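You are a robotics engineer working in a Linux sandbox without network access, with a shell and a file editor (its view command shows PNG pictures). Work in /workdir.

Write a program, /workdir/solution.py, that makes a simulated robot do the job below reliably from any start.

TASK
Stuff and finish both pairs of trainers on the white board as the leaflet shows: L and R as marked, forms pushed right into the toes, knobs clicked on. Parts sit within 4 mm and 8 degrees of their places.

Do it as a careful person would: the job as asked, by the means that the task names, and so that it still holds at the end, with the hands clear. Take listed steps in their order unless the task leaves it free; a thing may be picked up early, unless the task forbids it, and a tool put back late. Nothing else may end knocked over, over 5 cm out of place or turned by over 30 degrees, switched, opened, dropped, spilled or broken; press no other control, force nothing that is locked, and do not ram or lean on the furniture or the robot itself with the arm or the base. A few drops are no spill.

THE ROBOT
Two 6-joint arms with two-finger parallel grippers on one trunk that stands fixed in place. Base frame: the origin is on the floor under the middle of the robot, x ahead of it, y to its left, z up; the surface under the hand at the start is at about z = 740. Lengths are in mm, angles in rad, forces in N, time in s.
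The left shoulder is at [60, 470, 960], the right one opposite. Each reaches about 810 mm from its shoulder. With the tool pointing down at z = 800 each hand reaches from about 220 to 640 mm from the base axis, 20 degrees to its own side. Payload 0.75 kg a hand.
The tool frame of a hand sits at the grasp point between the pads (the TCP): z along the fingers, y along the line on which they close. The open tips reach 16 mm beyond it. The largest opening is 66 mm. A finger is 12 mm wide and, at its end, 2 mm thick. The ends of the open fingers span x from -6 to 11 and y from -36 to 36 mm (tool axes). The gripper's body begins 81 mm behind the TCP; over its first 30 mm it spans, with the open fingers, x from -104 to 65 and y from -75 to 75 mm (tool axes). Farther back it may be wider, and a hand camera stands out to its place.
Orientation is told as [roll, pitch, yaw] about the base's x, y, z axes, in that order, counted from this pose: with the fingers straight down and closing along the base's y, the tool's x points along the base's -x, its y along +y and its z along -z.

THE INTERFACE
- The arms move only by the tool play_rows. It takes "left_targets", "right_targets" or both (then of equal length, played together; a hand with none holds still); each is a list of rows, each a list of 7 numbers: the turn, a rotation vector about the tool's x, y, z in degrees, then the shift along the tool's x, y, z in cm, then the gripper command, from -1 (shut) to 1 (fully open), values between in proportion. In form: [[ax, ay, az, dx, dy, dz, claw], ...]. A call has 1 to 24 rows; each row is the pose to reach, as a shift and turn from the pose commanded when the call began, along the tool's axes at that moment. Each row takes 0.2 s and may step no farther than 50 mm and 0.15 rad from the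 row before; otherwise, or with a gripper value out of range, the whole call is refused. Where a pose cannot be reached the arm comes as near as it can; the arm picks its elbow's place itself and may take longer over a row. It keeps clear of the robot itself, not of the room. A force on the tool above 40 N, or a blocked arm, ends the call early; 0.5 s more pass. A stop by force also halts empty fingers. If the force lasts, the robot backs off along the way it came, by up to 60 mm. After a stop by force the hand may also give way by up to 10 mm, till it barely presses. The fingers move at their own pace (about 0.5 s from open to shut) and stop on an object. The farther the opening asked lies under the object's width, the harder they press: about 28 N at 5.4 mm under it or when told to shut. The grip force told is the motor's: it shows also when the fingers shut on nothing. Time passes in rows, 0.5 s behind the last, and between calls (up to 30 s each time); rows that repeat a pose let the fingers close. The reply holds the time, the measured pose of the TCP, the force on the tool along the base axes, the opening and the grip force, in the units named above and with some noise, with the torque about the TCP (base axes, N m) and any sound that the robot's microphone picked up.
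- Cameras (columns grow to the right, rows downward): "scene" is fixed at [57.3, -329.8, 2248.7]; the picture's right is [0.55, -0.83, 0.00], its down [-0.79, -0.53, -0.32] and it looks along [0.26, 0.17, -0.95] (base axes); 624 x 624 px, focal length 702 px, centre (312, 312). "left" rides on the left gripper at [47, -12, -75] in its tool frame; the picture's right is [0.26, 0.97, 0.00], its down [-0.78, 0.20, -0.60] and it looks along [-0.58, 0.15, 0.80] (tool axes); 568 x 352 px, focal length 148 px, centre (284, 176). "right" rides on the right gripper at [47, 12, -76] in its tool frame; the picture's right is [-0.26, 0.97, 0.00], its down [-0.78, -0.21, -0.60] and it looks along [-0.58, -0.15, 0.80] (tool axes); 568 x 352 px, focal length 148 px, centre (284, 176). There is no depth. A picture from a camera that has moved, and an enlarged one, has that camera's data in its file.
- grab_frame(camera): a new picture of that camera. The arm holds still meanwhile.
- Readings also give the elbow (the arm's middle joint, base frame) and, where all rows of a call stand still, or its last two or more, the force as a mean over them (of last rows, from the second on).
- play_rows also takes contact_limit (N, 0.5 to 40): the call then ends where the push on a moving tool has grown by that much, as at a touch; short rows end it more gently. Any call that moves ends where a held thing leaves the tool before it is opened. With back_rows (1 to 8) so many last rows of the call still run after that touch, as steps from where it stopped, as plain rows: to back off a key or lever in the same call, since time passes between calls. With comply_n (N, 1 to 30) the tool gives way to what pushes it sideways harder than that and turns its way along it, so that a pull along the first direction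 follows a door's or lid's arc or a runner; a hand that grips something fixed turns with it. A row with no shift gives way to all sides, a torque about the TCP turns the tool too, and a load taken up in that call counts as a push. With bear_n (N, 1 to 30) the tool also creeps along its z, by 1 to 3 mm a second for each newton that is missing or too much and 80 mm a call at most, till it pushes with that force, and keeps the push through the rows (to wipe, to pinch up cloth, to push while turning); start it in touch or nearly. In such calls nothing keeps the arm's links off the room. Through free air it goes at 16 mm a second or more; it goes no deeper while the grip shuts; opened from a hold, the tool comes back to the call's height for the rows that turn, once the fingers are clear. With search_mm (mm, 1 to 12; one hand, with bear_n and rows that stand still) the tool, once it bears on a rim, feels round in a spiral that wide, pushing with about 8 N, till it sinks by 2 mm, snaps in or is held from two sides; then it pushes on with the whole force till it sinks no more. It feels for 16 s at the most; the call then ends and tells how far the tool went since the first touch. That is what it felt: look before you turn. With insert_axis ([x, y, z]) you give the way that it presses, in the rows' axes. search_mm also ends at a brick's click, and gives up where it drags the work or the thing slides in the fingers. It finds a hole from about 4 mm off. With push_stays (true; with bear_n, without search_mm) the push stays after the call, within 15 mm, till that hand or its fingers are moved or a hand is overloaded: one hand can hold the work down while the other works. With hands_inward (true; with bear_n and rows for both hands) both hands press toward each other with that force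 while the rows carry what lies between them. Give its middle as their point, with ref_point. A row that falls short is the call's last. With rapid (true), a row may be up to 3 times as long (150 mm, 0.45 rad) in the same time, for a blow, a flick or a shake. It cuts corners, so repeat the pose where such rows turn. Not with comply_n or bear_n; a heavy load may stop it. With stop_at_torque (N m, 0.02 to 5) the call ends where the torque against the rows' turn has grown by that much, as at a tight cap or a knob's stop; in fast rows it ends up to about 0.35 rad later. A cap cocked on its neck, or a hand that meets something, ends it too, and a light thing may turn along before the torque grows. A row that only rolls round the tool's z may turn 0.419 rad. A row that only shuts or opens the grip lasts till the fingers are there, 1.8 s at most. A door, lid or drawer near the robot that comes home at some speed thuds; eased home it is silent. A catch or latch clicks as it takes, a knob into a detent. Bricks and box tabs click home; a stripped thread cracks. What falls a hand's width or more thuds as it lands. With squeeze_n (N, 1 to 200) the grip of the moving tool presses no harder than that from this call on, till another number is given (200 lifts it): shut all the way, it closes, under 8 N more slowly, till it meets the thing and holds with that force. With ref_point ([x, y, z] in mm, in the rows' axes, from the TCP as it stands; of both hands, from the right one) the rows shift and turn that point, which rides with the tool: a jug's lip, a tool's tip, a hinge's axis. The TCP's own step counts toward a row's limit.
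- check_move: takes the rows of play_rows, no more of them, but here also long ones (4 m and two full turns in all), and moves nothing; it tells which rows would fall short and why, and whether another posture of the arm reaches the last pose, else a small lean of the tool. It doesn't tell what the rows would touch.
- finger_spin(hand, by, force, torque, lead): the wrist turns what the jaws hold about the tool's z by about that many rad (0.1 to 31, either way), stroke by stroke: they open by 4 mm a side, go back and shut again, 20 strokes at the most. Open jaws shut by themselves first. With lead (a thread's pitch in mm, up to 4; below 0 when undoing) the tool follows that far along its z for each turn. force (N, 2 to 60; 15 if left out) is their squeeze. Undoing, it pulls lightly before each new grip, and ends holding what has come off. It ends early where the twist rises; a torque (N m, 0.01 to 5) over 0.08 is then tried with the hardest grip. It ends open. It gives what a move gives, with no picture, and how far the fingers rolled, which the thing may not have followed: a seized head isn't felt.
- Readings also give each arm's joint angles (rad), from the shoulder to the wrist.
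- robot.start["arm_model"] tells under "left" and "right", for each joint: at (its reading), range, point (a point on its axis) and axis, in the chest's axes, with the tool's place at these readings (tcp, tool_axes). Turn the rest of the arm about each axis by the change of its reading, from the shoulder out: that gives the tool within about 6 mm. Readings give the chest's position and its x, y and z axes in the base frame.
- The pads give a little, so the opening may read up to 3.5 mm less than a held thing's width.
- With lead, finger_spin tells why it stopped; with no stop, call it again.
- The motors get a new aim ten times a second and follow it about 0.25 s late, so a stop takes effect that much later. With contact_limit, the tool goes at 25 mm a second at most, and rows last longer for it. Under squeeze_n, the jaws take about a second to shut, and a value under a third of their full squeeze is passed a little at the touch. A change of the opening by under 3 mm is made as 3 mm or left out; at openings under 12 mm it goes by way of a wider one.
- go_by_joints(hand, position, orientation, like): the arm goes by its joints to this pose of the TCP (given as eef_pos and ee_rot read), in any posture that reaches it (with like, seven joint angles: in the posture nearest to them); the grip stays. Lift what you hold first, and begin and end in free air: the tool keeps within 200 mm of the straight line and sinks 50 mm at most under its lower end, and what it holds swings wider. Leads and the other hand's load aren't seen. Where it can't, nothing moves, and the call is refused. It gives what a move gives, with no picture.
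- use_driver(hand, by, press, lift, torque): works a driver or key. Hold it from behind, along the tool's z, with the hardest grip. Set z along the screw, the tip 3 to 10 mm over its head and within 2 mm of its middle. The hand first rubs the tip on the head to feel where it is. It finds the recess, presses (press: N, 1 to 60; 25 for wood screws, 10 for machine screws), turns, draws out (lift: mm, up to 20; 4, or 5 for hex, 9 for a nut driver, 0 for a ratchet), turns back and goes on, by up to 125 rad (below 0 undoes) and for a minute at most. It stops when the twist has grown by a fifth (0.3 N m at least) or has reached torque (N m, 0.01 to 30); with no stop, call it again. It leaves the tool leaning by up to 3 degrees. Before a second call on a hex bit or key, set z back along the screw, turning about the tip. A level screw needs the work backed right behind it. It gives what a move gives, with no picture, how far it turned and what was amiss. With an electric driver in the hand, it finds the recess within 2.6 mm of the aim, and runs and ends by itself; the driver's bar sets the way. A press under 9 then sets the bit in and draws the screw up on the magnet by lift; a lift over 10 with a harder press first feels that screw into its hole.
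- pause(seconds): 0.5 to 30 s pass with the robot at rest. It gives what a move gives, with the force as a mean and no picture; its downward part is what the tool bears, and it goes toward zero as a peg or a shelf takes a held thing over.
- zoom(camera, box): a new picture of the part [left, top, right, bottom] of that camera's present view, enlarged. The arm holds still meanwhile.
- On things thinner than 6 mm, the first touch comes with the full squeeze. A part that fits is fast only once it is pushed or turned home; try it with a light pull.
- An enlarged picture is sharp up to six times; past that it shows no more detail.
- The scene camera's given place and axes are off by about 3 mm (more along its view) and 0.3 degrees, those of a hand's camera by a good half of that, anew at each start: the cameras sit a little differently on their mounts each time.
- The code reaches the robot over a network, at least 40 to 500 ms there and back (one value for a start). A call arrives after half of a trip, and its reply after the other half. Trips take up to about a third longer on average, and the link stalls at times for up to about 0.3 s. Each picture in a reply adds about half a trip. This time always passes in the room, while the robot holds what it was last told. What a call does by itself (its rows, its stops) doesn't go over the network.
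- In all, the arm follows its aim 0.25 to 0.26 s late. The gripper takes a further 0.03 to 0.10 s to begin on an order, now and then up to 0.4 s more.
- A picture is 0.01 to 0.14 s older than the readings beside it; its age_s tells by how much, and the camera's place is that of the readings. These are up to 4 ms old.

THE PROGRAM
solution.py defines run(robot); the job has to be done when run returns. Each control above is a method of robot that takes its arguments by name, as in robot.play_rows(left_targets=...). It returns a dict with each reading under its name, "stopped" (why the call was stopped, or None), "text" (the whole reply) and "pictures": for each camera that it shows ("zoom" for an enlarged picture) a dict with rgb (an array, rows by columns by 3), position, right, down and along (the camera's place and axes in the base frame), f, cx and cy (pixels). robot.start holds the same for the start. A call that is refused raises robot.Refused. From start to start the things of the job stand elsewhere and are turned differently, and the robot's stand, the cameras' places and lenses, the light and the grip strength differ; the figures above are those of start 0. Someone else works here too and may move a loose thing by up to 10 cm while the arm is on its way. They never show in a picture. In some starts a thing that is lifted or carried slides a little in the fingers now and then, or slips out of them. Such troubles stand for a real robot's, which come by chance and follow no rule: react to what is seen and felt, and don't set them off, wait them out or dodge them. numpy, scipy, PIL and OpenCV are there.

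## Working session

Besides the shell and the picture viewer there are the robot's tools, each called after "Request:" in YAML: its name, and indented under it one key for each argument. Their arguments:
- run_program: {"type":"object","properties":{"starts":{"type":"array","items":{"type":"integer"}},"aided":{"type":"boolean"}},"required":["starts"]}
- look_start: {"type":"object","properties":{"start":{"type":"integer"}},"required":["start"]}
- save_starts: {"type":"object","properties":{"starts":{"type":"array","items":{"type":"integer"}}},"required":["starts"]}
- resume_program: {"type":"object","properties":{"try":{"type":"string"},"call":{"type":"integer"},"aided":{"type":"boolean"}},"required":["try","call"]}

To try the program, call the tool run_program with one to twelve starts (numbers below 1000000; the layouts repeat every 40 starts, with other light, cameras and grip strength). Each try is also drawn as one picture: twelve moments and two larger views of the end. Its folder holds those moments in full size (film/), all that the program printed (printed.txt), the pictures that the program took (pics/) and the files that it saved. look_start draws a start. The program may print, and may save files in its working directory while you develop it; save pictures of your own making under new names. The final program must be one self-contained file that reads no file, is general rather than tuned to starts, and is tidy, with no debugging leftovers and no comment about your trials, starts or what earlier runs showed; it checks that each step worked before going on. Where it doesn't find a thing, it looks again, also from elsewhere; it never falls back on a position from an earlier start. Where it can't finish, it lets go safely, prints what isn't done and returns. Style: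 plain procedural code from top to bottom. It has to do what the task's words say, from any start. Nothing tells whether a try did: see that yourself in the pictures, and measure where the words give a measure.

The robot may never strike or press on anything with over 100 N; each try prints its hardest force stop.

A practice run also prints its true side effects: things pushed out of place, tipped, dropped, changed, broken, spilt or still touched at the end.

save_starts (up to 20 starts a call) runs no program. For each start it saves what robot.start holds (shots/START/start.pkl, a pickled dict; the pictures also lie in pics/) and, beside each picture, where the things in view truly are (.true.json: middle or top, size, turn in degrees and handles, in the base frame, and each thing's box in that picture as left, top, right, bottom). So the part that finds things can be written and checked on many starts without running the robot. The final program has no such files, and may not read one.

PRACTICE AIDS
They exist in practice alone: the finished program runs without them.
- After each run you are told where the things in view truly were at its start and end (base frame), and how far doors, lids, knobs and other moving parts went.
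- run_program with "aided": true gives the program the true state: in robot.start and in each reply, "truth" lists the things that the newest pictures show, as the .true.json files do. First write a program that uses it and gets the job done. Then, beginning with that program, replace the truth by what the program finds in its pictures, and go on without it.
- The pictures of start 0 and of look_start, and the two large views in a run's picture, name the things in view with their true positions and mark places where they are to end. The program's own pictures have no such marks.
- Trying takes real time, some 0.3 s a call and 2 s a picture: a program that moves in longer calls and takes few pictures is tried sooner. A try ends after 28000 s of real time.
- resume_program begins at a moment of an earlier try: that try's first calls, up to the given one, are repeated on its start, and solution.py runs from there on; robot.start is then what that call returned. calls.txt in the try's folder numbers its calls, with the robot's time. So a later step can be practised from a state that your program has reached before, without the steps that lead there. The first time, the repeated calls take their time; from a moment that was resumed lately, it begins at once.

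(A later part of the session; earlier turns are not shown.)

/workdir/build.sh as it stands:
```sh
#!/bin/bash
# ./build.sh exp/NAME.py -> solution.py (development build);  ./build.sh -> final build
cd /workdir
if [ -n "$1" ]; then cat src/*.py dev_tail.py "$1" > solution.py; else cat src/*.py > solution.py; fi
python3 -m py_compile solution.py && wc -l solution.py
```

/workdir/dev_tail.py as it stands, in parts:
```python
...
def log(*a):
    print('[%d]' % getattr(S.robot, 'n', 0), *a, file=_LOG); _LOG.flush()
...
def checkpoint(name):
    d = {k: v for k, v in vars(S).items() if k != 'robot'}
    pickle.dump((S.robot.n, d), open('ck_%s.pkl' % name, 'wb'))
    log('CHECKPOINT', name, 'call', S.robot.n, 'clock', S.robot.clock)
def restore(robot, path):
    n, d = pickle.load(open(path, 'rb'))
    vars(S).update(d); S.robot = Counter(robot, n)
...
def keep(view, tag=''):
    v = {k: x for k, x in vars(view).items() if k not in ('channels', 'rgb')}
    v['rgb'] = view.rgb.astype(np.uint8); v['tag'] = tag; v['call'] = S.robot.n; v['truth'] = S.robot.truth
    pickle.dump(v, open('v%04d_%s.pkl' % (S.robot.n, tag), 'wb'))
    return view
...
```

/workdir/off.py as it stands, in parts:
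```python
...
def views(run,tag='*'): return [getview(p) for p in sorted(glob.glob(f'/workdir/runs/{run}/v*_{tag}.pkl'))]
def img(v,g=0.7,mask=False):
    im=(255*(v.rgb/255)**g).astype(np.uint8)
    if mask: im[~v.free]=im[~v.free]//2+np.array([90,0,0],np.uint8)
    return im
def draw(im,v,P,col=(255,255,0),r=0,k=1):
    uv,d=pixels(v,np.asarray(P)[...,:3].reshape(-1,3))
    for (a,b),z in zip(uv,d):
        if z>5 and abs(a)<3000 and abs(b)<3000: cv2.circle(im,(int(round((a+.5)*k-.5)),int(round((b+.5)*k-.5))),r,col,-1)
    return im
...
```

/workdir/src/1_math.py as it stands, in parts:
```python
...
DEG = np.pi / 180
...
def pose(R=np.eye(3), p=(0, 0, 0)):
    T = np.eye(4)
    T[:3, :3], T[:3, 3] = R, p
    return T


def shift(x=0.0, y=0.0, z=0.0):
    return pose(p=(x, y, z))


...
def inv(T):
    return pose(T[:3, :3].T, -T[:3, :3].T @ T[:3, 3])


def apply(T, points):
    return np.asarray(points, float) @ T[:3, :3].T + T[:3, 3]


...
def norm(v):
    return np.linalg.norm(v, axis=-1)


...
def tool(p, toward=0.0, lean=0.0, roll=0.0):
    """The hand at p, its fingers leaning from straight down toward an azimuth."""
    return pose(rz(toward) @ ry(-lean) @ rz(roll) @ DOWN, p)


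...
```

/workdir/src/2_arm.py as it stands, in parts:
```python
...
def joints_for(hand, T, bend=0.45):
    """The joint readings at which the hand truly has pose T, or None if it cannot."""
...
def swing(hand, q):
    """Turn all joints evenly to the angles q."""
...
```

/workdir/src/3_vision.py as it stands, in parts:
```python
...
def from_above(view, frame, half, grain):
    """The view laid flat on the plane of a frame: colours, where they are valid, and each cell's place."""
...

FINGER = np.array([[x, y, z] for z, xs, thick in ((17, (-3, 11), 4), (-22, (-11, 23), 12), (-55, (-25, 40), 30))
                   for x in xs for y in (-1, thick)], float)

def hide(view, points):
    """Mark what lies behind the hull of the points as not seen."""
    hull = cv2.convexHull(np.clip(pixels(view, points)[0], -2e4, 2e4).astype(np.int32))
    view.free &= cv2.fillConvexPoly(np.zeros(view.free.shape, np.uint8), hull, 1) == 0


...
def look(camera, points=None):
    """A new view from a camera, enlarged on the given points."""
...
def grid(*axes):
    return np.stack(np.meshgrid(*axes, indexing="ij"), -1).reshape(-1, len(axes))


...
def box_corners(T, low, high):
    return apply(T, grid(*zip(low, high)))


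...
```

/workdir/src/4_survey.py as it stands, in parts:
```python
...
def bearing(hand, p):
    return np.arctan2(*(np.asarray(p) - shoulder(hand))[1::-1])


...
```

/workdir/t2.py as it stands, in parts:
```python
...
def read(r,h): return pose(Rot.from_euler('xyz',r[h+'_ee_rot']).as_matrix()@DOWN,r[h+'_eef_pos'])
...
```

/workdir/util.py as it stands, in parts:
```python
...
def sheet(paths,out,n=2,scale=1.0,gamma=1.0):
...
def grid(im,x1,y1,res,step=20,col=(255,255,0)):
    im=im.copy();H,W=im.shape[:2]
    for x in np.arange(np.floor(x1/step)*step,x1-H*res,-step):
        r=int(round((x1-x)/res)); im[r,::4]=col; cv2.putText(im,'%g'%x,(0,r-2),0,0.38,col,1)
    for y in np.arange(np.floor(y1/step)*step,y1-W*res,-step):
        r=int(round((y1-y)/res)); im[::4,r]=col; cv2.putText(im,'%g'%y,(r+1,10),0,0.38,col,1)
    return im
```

```bash
cd /workdir && cat runs/007_start0/log.txt; cut -c1-110 runs/007_start12/log.txt | head -24
```

```text
[4] board True (492.8 -27.3 740.0 | [0.  0.  0.1])
[7] left True dp [ 7.   6.9 -2.4] dr [ 3.3 -1.3 -2.3] 0.4s [ 0.85  0.24  1.89  0.01  0.39 -0.01]
[9] left True dp [-1.6  1.3 -1. ] dr [-0.4 -1.3  0.1] 0.1s [ 1.22  0.63  1.25 -0.59  1.15  1.41]
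[11] left True dp [-0.2 -1.3  0.9] dr [ 0.1 -0.  -0.1] 0.1s [0.85 0.67 1.04 0.07 1.2  1.23]
[13] left True dp [ 0.3 -1.7  0.9] dr [0.2 0.1 0. ] 0.1s [ 0.49  0.63  1.26  0.71  1.14 -1.38]
[15] left True dp [ 0.4 -0.  -1. ] dr [-0.2  0.1 -0.1] 0.1s [ 0.91 -0.39  2.86 -2.88  0.25  1.94]
[17] left True dp [0.4 0.2 0. ] dr [ 0.  -0.   0.1] 0.1s [ 1.14  0.21  2.05 -1.11  0.47  2.85]
[19] left True dp [-0.5  0.  -0.2] dr [ 0.  -0.1 -0. ] 0.1s [ 0.85  0.59  1.19  0.06  1.07 -0.51]
[19] left True
[19] [ 1.01 -0.06  0.52 -3.61  1.2   0.76] [ 0.39 -0.28 -0.06] [10.57  3.99  0.97] [-0.01 -0.13 -0.01] [-1.31  1.52  0.28]
[23] right True dp [10.5  3.5  1.9] dr [-1.1 -0.7  2.4] 0.4s [ 0.79  0.14  2.04 -0.01  0.35  0.01]
[25] right True dp [-0.9  0.8  0.9] dr [ 1.  -0.6 -0.1] 0.1s [ 0.39  0.49  1.51  0.67  1.09 -1.43]
[27] right True dp [-0.1 -0.1  0.6] dr [ 0.1 -0.1 -0.1] 0.0s [ 0.79  0.49  1.35 -0.02  1.08 -1.14]
[29] right True dp [0.8 0.2 0.6] dr [-0.   0.1 -0.1] 0.1s [ 1.19  0.5   1.49 -0.69  1.11  1.55]
[32] right True dp [ 0.   0.1 -0.1] dr [ 0. -0.  0.] 0.1s [ 0.46  0.08  2.24  1.25  0.47 -2.9 ]
[34] right True dp [-0.4 -0.  -0. ] dr [ 0.  -0.1 -0. ] 0.1s [ 0.8   0.43  1.46 -0.03  0.98  0.61]
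[34] right True
[34] [-0.22 -0.32  0.27  1.27  0.21 -4.12] [ 0.05  0.13 -0.01] [8.69 5.45 1.12] [ 0.1   0.06 -0.02] [-2.22  0.42  0.5 ]
[35] CHECKPOINT cal call 35 clock 72.9
[39] left dp [-0.3  0.9  1.7] dr [-0.1 -0.   0.2] -> 2 dp [-0.1  0.5 -0.5] dr [0.  0.1 0.1] [-7.5 11.  -0.5]
[42] left dp [ 0.9 -0.3  1. ] dr [0.  0.1 0.1] -> 2 dp [ 0.3  0.4 -0.1] dr [ 0.2 -0.1 -0.2] [ 4.4 -8.6 -4.2]
[48] left dp [-0.2  0.2 -2.1] dr [ 0.4  0.1 -0.1] -> 5 dp [0.1 1.4 0.4] dr [-0.1  0.6  0.5] [ 6.1 -8.8 -6.6]
[53] left dp [ 0.1 -1.6  0.2] dr [-0.5  0.2  0.2] -> 4 dp [ 0.1  0.2 -0.5] dr [-0.  -0.   0.1] [ 12.2 -13.4  -1.5]
[59] left dp [-2.9  0.  -1.4] dr [-0.9  1.7  1.6] -> 5 dp [ 1.4 -1.3  2. ] dr [-0.4 -0.2  0.3] [ 10.9 -12.3  -1.3]
[61] left dp [ 0.3 -1.1 -0.3] dr [-0.1 -0.2 -0.2] -> 1 dp [-0.1 -0.6 -0.4] dr [-0.  -0.2 -0.4] [  8.4 -10.6  -3.3]
[62] left dp [ 0.9 -0.3  0.1] dr [ 0.1 -0.2 -0.4] -> 0 dp [ 0.9 -0.3  0.1] dr [ 0.1 -0.2 -0.4] [ 13.1 -11.9  -1.2]
[67] left dp [-0.7  0.1 -0.6] dr [ 0.3 -0.3 -0.1] -> 4 dp [ 0.1 -0.2  0.8] dr [-0.2  0.2 -0. ] [ 9.7 -9.5 -2. ]
[67] [[ -3.45 -43.25 -11.65  -0.05  -3.84 -11.35]
 [  1.92  -5.93   3.48  12.07   2.36  10.86]]
[104] right dp [-0.9 -0.7  1.7] dr [ 0.3 -0.4 -0. ] -> 2 dp [-0.4 -0.6 -0.4] dr [-0.  -0.3  0.1] [2.3 1.9 6. ]
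[109] right dp [-1.6 -0.7 -1.5] dr [-0.3  0.5 -0.2] -> 4 dp [-0.6 -0.4  0.1] dr [-0.2  0.3 -0.2] [ 9.   9.2 -3.2]
[115] right dp [ 0.8 -0.5  1.5] dr [-0.3 -0.3  0.4] -> 5 dp [-0.7 -0.3 -1.4] dr [ 0.1  0.3 -0.2] [-8.4 -7.2  2.3]
[121] right dp [ 0.1  1.2 -1. ] dr [ 0.  -0.3  0.2] -> 5 dp [ 0.1 -0.5  0.7] dr [-0.2 -0.1  0.4] [-9.8 -7.1 -0.1]
[124] right dp [ 0.5 -0.8  0.2] dr [-0.   0.3 -0.4] -> 2 dp [-0.  -0.2 -0.8] dr [ 0.2  0.1 -0.2] [-2.2 -1.6  2.8]
[130] right dp [-0.1 -0.7 -0.6] dr [-0.4 -0.1  0.6] -> 5 dp [-0.8 -0.6 -1.3] dr [-0.1  0.4 -0.2] [-3.  -2.4  1.7]
[133] right dp [-1.2  0.5  0.1] dr [ 0.4  0.1 -0.2] -> 2 dp [-0.2  0.4 -0. ] dr [0.1 0.1 0.1] [10.5  9.6 -3.6]
[136] right dp [ 1.7 -1.   0.6] dr [-0.3 -0.4  0.5] -> 2 dp [-0.6  0.   0.3] dr [-0.2 -0.1  0.1] [-8.6 -7.9 -0.7]
[136] [[ -1.63 -33.27 -16.11  -8.32  -2.59  -5.12]
 [  3.64  -0.71  -0.51   9.68   3.04   7.86]]
[137] 213.4
[4] board True (583.7 62.7 740.0 | [0.  0.  0.2])
[7] left True dp [-3.9 -2.4  1.6] dr [1.2 0.7 0.2] 0.3s [ 0.64  0.26  1.86  0.    0.41 -0.  ]
[9] left True dp [ 1.3 -0.9 -1.4] dr [ 0.4  1.  -0.4] 0.1s [ 0.99  0.66  1.2  -0.62  1.16  1.33]
[11] left True dp [0.6 0.2 0.3] dr [-0.1  0.  -0. ] 0.0s [0.64 0.7  0.98 0.01 1.22 1.22]
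[13] left True dp [ 0.6 -1.1  0.8] dr [-0.1 -0.   0. ] 0.1s [ 0.28  0.68  1.19  0.65  1.18 -1.37]
[17] left True dp [-0.6  1.2 -1.7] dr [-0.2  0.3 -0. ] 0.1s [ 0.59 -0.56  2.97  2.94  0.18  2.27]
[20] left True dp [ 0.4 -0.2  0.3] dr [ 0.  -0.  -0.1] 0.1s [ 0.91  0.21  2.05 -1.17  0.44  2.84]
[22] left True dp [-0.4 -0.1 -0.1] dr [ 0.  -0.1 -0. ] 0.1s [ 0.64  0.61  1.15  0.01  1.09 -0.54]
[22] left True
[22] [-0.21 -0.08  0.65 -0.23  0.9   0.1 ] [ 0.06 -0.28  0.01] [ 0.75 -5.19  0.82] [-0.12 -0.05  0.01] [-1.04 
[27] right True dp [ 4.4 -5.2  1. ] dr [ 0.6  1.6 -1.1] 0.4s [ 0.78  0.5   1.47  0.01  0.56 -0.01]
[29] right True dp [-2.2  2.1  0.7] dr [-0.1  0.1 -0.1] 0.1s [ 0.49  0.93  0.7   0.56  1.33 -1.17]
[31] right True dp [ 0.3 -0.5 -0. ] dr [0.  0.  0.1] 0.0s [ 0.8   0.92  0.6  -0.03  1.41 -1.21]
[33] right True dp [ 1.3 -0.   0.7] dr [0.1 0.1 0.2] 0.1s [ 1.12  0.98  0.62 -0.62  1.38  1.17]
[37] right True dp [ 0.4  1.3 -0.2] dr [ 0.1  0.1 -0. ] 0.1s [ 0.87 -0.6   2.98 -2.83  0.18 -2.39]
[40] right True dp [-0.5  0.1 -0.2] dr [0.1 0.1 0.1] 0.1s [ 0.58  0.45  1.68  0.91  0.48 -2.52]
[42] right True dp [-0.3 -0.2 -0. ] dr [ 0.  -0.1  0. ] 0.1s [ 0.8   0.91  0.61 -0.03  1.34  0.54]
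[42] right True
[42] [-0.46 -0.46  0.73  1.7   0.46 -0.17] [ 0.05  0.08 -0.03] [ 3.47 -4.38  2.06] [-0.  0. -0.] [-2.66  0.09 
[44] CHECKPOINT cal call 44 clock 101.8
[51] left dp [-0.1 -0.6  1.5] dr [ 0.  -0.3  0.2] -> 5 dp [ 0.3 -0.2  1.3] dr [-0.3  0.1  0.1] [ 0.4  0.1 -8. 
[57] left dp [-0.7  2.2 -0.9] dr [ 0.3  0.3 -0.4] -> 5 dp [ 0.3 -1.   0.3] dr [-0.1  0.  -0.5] [11.5 -9.4 -2.7
[58] left dp [-0.  -0.   0.1] dr [-0.1 -0.  -0. ] -> 0 dp [-0.  -0.   0.1] dr [-0.1 -0.  -0. ] [1.2 0.  4.7]
[64] left dp [-0.4  0.9 -2.4] dr [ 0.5 -0.3 -0.6] -> 5 dp [ 0.3 -1.2  1.4] dr [-0.2  0.2 -0.3] [-0.8 -0.8 -8.3
```

```bash
cd /workdir && python3 - <<'E'
exec(open('off.py').read())
V=views('007_start0','grip')+views('007_start12','grip')
ims=[]
for v in V[:12]:
    im=img(v,0.55)
    for ax,c in zip(np.eye(3),((255,0,0),(0,255,0),(0,120,255))):
        draw(im,v,apply(v.hand,np.arange(0,50,5)[:,None]*ax),c,1)
    draw(im,v,apply(v.hand,[[0,0,-z] for z in range(0,200,20)]),(255,255,0),2)
    ims.append(im)
util.sheet(ims,'w/a.png',4,0.7)
E
```

```text
(no output)
```

View /workdir/w/a.png

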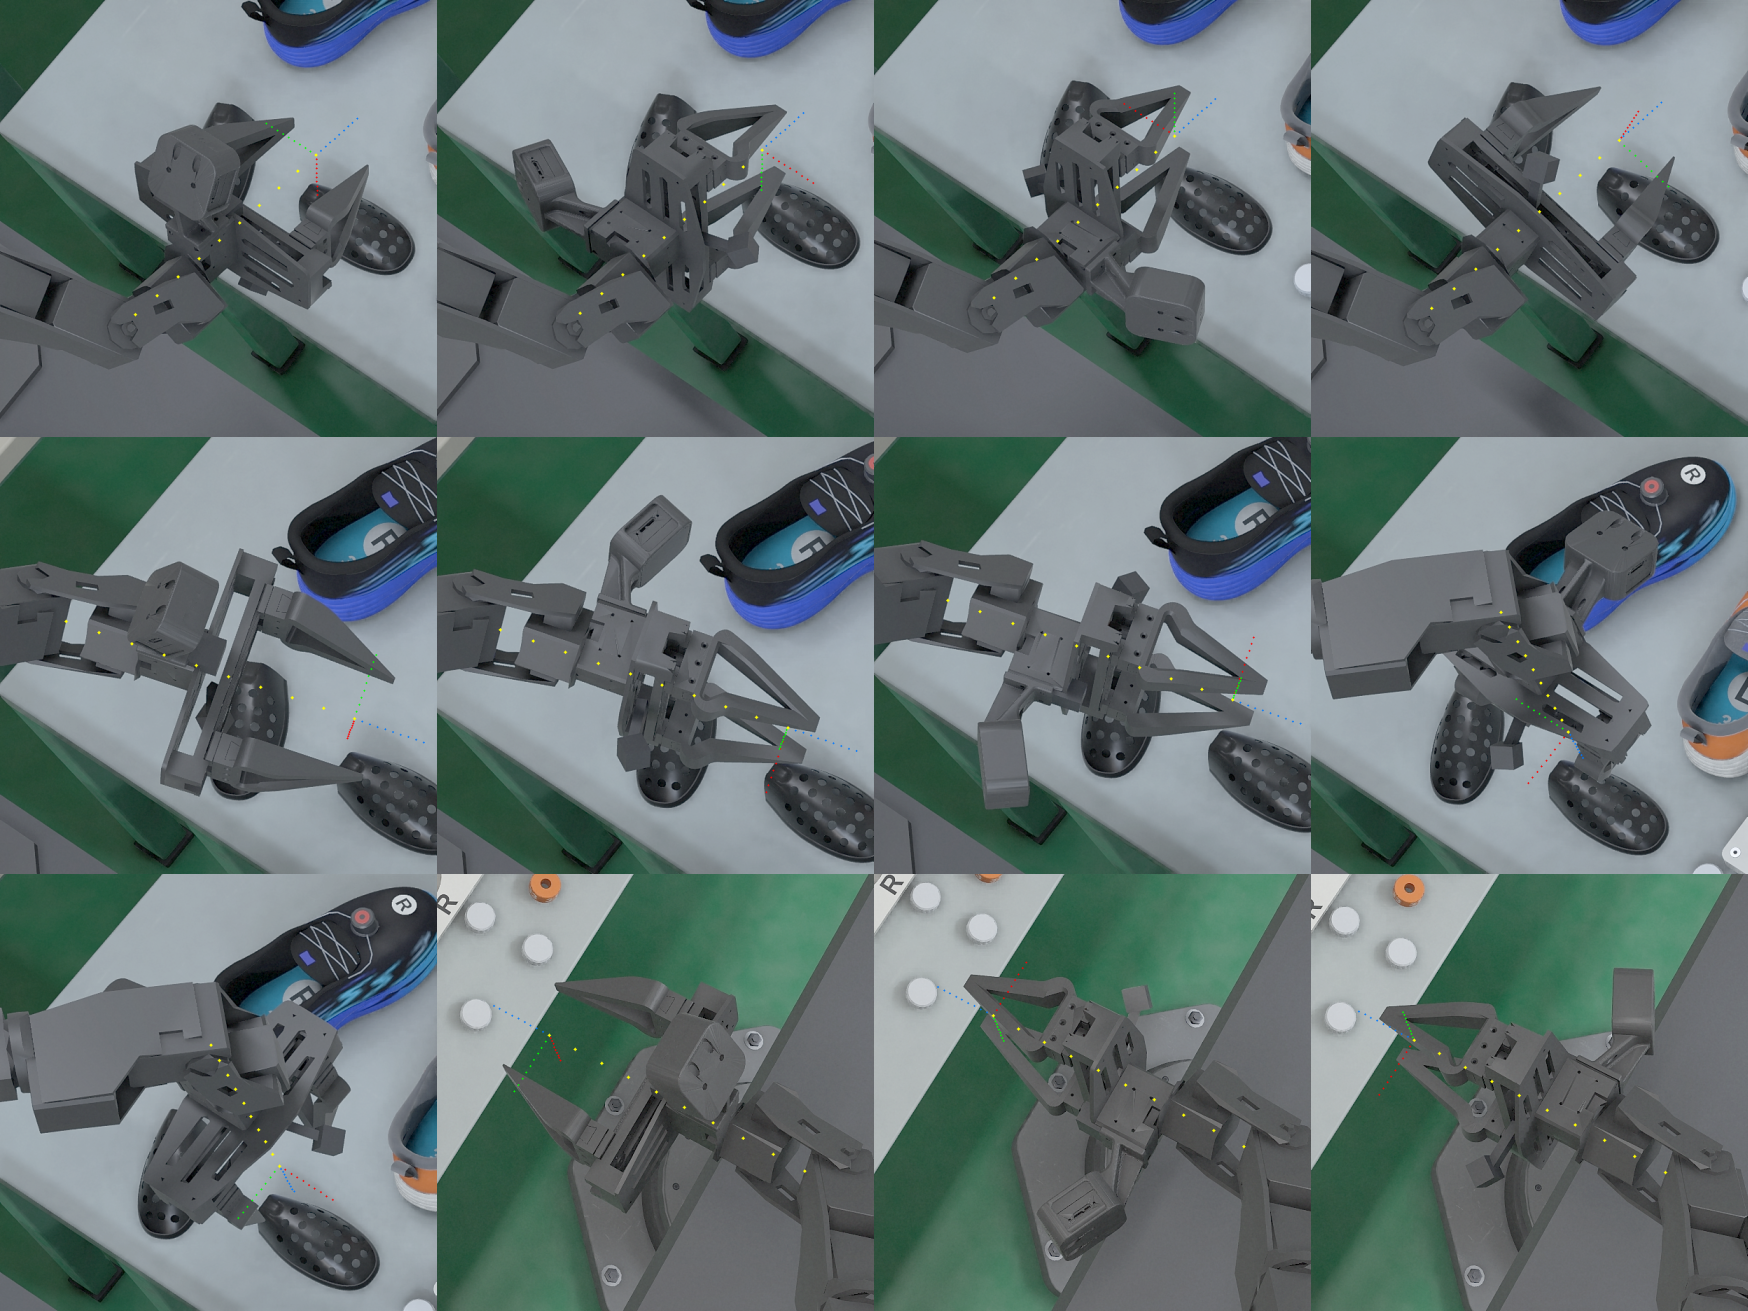

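```bash
cd /workdir && python3 - <<'E'
exec(open('off.py').read())
V=views('007_start0','grip')+views('007_start12','grip')
W=views('007_start0','fing')+views('007_start12','fing')
for i,v in enumerate(V):
    d=apply(inv(v.hand),v.place[:3,3])-[0,0,-60];print(i,d/norm(d))
def rect(v,plane,off,half,mid,res):
    # plane 'xz' : rows = x, cols = z ; 'yz' rows=y
    R=np.array([[1,0,0],[0,0,-1],[0,1,0.]]) if plane=='xz' else np.array([[0,0,1],[1,0,0],[0,1,0.]])
    F=v.hand@pose(R,[0,off,0] if plane=='xz' else [off,0,0])@shift(mid[0],mid[1],0)
    rgb,valid,P=from_above(v,F,half,res)
    return util.grid((255*(rgb/255)**0.55).astype(np.uint8),mid[0]+half[0],mid[1]+half[1],res,20 if res>.2 else 10)
ims=[rect(V[5],'xz',0,(100,110),(-20,-90),0.35),rect(V[4],'yz',0,(100,110),(0,-90),0.35),rect(W[5],'xz',-33,(45,50),(5,-30),0.16),rect(W[4],'yz',4,(45,50),(25,-30),0.16)]
util.sheet(ims,'w/a.png',2,1)
E
```

```text
0 [-0.78 -0.43 -0.46]
1 [ 0.41 -0.79 -0.46]
2 [-0.42  0.79 -0.46]
3 [ 0.88  0.11 -0.46]
4 [-0.95 -0.3   0.04]
5 [ 0.33 -0.94  0.03]
6 [-0.32  0.95  0.03]
7 [ 0.21 -0.42 -0.88]
8 [ 0.42  0.2  -0.89]
9 [-0.93  0.26 -0.27]
10 [-0.26 -0.93 -0.27]
11 [ 0.28  0.92 -0.28]
12 [ 0.78 -0.56 -0.27]
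13 [-0.85  0.1  -0.52]
14 [-0.1  -0.84 -0.53]
15 [ 0.11  0.85 -0.52]
16 [-0.    0.29 -0.96]
17 [-0.29 -0.01 -0.96]Traceback (most recent call last):
  File "<stdin>", line 12, in <module>
  File "<stdin>", line 11, in rect
  File "/workdir/util.py", line 49, in grid
    r=int(round((y1-y)/res)); im[::4,r]=col; cv2.putText(im,'%g'%y,(r+1,10),0,0.38,col,1)
                              ~~^^^^^^^
IndexError: index 629 is out of bounds for axis 1 with size 629
```

View /workdir/w/a.png

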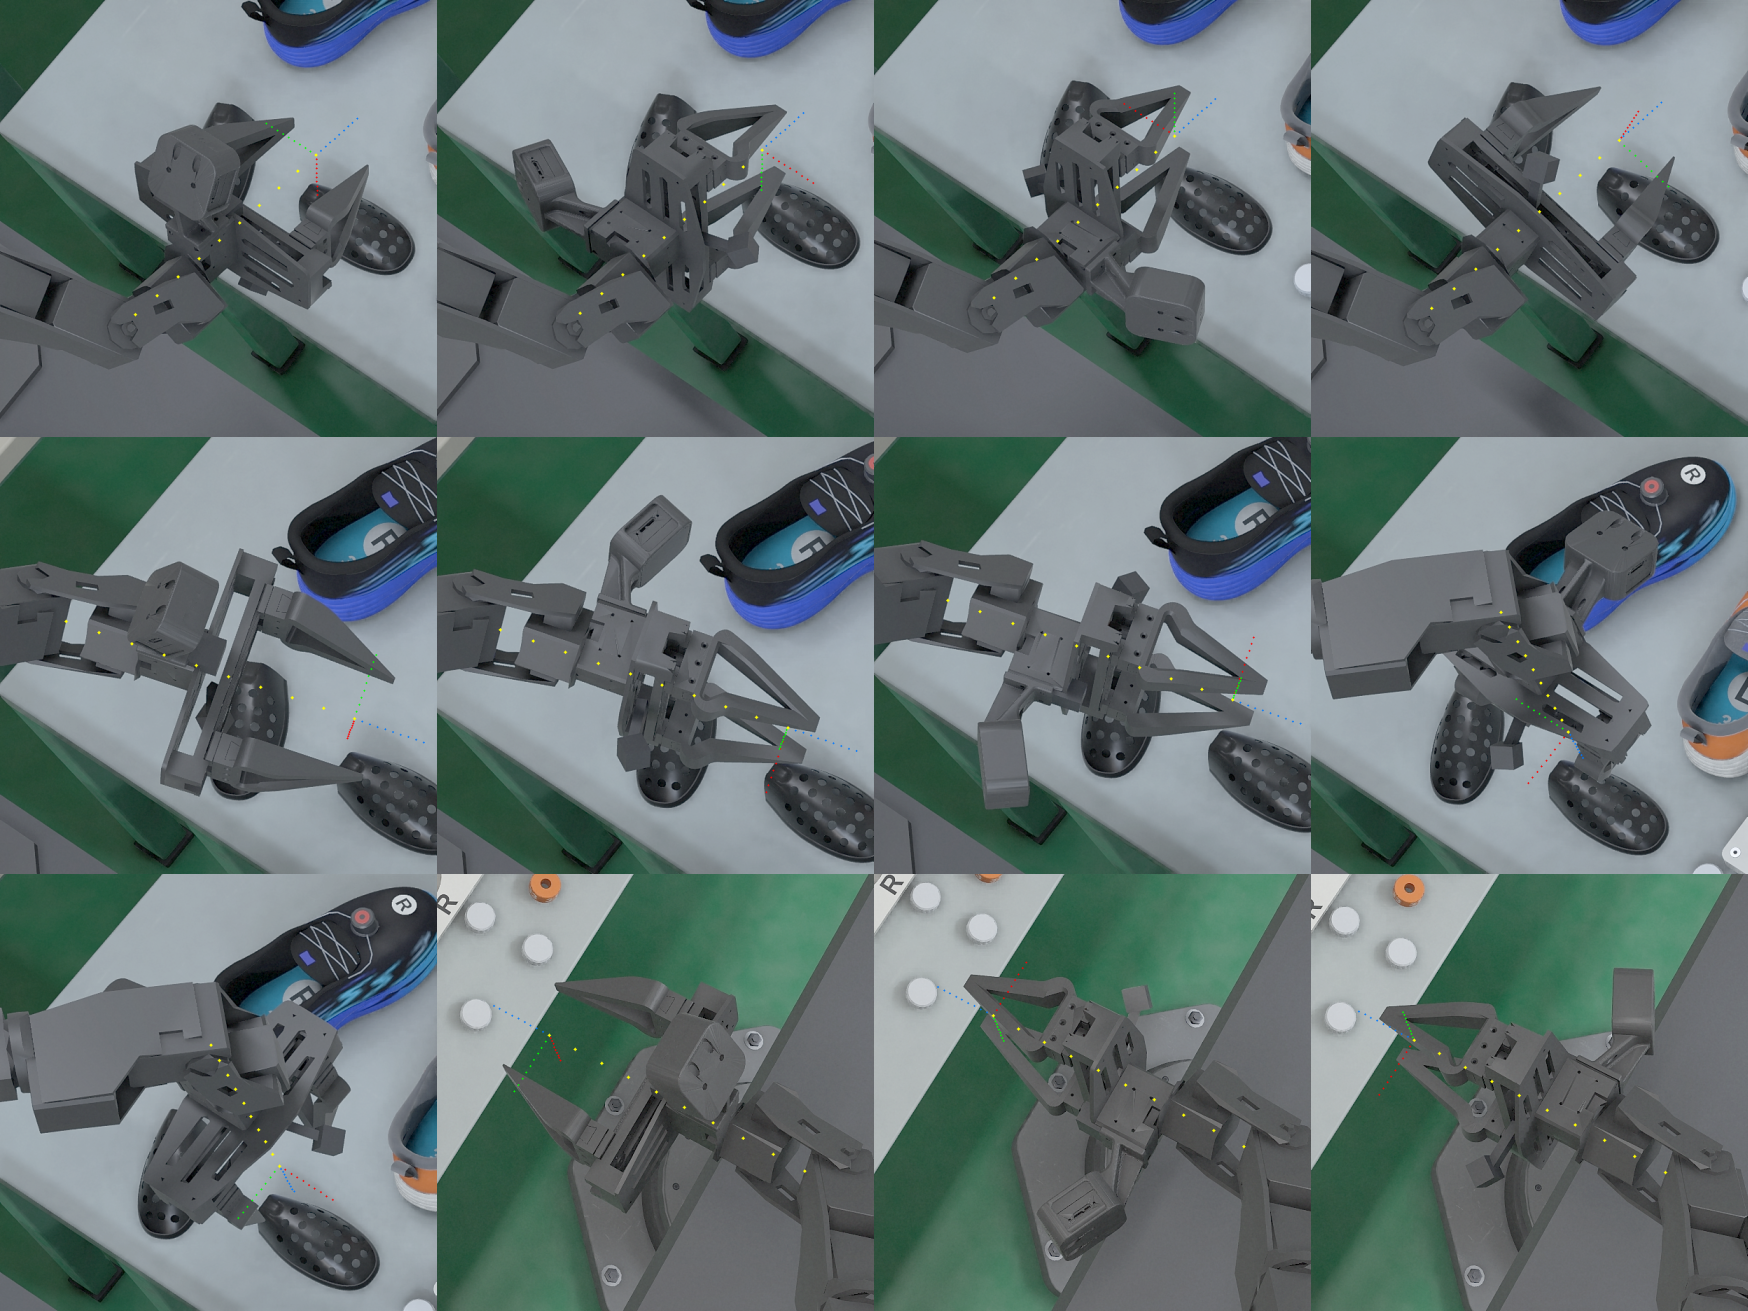

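```bash
cd /workdir && sed -i 's/r=int(round((y1-y)\/res)); im/r=min(W-1,int(round((y1-y)\/res))); im/; s/r=int(round((x1-x)\/res)); im/r=min(H-1,int(round((x1-x)\/res))); im/' util.py && python3 - <<'E'
exec(open('off.py').read())
V=views('007_start0','grip')+views('007_start12','grip')
W=views('007_start0','fing')+views('007_start12','fing')
def rect(v,plane,off,half,mid,res):
    R=np.array([[1,0,0],[0,0,-1],[0,1,0.]]) if plane=='xz' else np.array([[0,0,1],[1,0,0],[0,1,0.]])
    F=v.hand@pose(R,[0,off,0] if plane=='xz' else [off,0,0])@shift(mid[0],mid[1],0)
    rgb,valid,P=from_above(v,F,half,res)
    return util.grid((255*(rgb/255)**0.55).astype(np.uint8),mid[0]+half[0],mid[1]+half[1],res,20 if res>.2 else 10)
ims=[rect(V[5],'xz',0,(100,110),(-20,-90),0.35),rect(V[4],'yz',0,(100,110),(0,-90),0.35),rect(W[5],'xz',-33,(45,50),(5,-30),0.16),rect(W[4],'yz',4,(45,50),(25,-30),0.16)]
util.sheet(ims,'w/b.png',2,1)
E
```

```text
(no output)
```

View /workdir/w/b.png

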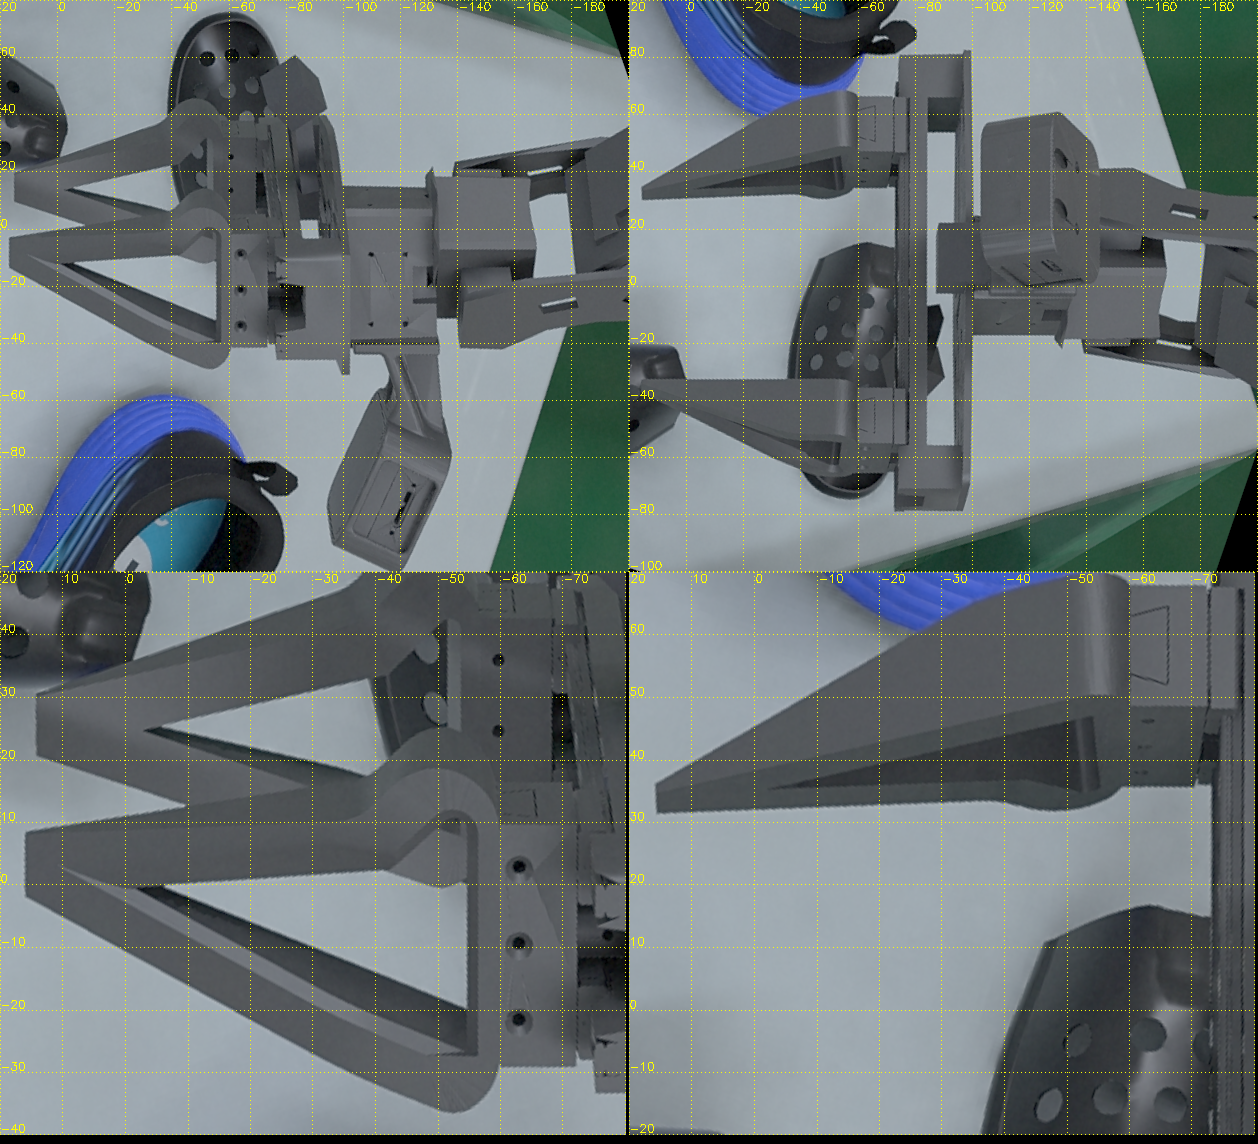

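```bash
cd /workdir
python3 - <<'E'
s=open('/workdir/src/3_vision.py').read()
a=s.index('FINGER = ');b=s.index('def hide')
s=s[:a]+'''FINGER = np.array([[x, y, z] for z, xs, thick in ((17, (-3, 10), 3.5), (-50, (-27, 35), 33))
                   for x in xs for y in (-1, thick)], float)


'''+s[b:]
open('/workdir/src/3_vision.py','w').write(s)
E
cat > exp/e2.py <<'E'
def orbit(h, p, tag, half, dist, specs):
    for aside, lean, roll in specs:
        T = tool(p, bearing(h, p) + aside * DEG, lean * DEG, roll * DEG) @ shift(-20, 0, -dist)
        q = joints_for(h, T)
        if q is None: log('no', aside, lean); continue
        swing(h, q)
        keep(look(h, box_corners(shift(*p), -np.array(half), half)), tag)
def experiment(robot):
    restore(robot, '/workdir/runs/007_start0/ck_cal.pkl')
    h = 'left'
    swing(h, joints_for(h, tool([340, 290, 930], -0.6, 0.3)))
    keep(look(h), 'all')
    orbit(h, np.array([346, 266, 752.]), 'form', (45, 45, 15), 135, [(0, 0, 0), (35, 35, 0), (90, 35, -60), (130, 35, -100), (175, 30, -150), (90, 10, -90), (-55, 35, 30), (-100, 35, 70), (-145, 35, 120)])
    swing(h, joints_for(h, tool([440, 290, 950], -0.6, 0.3)))
    orbit(h, np.array([490, 230, 800.]), 'shoe', (70, 50, 25), 130, [(0, 5, 0), (30, 35, 0), (30, 10, 0), (75, 35, -40), (110, 25, -80), (-50, 35, 30), (-90, 20, 60)])
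    swing(h, joints_for(h, tool([440, 290, 950], -0.6, 0.3)))
    checkpoint('seen')
E
./build.sh exp/e2.py
```

```text
689 solution.py
```

Request:
resume_program:
  try: "007_start0"
  call: 35
  aided: true

```text
start 0: the program ran to its end; ended at 113 s after 36 calls; force stops 0; side effects: none; picture: runs/008_start0/film.png
truly, at the start (base frame, mm): small black trainer middle [519.0, -297.0, 787.0], turned -91.0 degrees; small shoe form middle [325.0, 401.0, 756.0], turned 115.0 degrees; small black trainer middle [537.0, 396.0, 787.0], turned -108.0 degrees; small shoe form middle [346.0, 266.0, 756.0], turned -178.0 degrees; small orange trainer middle [518.0, 232.0, 787.0], turned -83.0 degrees; small shoe form middle [343.0, -305.0, 756.0], turned -3.0 degrees; small orange trainer middle [615.0, -448.0, 787.0], turned 75.0 degrees; small shoe form middle [412.0, -503.0, 756.0], turned -51.0 degrees; black size ring middle [330.0, -93.0, 747.0], turned 17.0 degrees; orange size ring middle [291.0, -39.0, 747.0], turned -9.0 degrees; yellow lot card middle [306.0, -212.0, 782.0], turned -7.0 degrees; lacing knob middle [340.0, 165.0, 746.0], turned -17.0 degrees; lacing knob middle [315.0, 103.0, 746.0], turned -178.0 degrees; lacing knob middle [274.0, 27.0, 746.0], turned -160.0 degrees; lacing knob middle [344.0, -41.0, 746.0], turned 88.0 degrees; small orange left trainer tongue middle [520.0, 233.0, 805.0], turned to 0.0 degrees (shut -40.0, open 75.0)
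truly, at the end (base frame, mm): small black trainer middle [519.0, -297.0, 787.0], turned -91.0 degrees; small shoe form middle [325.0, 401.0, 756.0], turned 115.0 degrees; small black trainer middle [537.0, 396.0, 787.0], turned -108.0 degrees; small shoe form middle [346.0, 266.0, 756.0], turned -178.0 degrees; small orange trainer middle [518.0, 232.0, 787.0], turned -83.0 degrees; small shoe form middle [343.0, -305.0, 756.0], turned -3.0 degrees; small orange trainer middle [615.0, -448.0, 787.0], turned 75.0 degrees; small shoe form middle [412.0, -503.0, 756.0], turned -51.0 degrees; black size ring middle [330.0, -93.0, 747.0], turned 17.0 degrees; orange size ring middle [291.0, -39.0, 747.0], turned -9.0 degrees; yellow lot card middle [306.0, -212.0, 782.0], turned -7.0 degrees; lacing knob middle [340.0, 165.0, 746.0], turned -17.0 degrees; lacing knob middle [315.0, 103.0, 746.0], turned -178.0 degrees; lacing knob middle [274.0, 27.0, 746.0], turned -160.0 degrees; lacing knob middle [344.0, -41.0, 746.0], turned 88.0 degrees; small orange left trainer tongue middle [520.0, 233.0, 805.0], turned to 0.0 degrees (shut -40.0, open 75.0)
truly, parts that move: small orange left trainer tongue turns from -40 (shut) to 75 (open) degrees: 0 at the start, 0 to 0 on the way, 0 at the end; small black left trainer tongue turns from -40 (shut) to 75 (open) degrees: 0 at the start, 0 to 0 on the way, 0 at the end
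```

```bash
cd /workdir && cat runs/008_start0/log.txt; python3 - <<'E'
exec(open('off.py').read())
V=views('008_start0','form')+views('008_start0','shoe')
util.sheet([img(v,0.55) for v in V],'w/a.png',3,1)
E
```

```text
[71] CHECKPOINT seen call 71 clock 112.5
```

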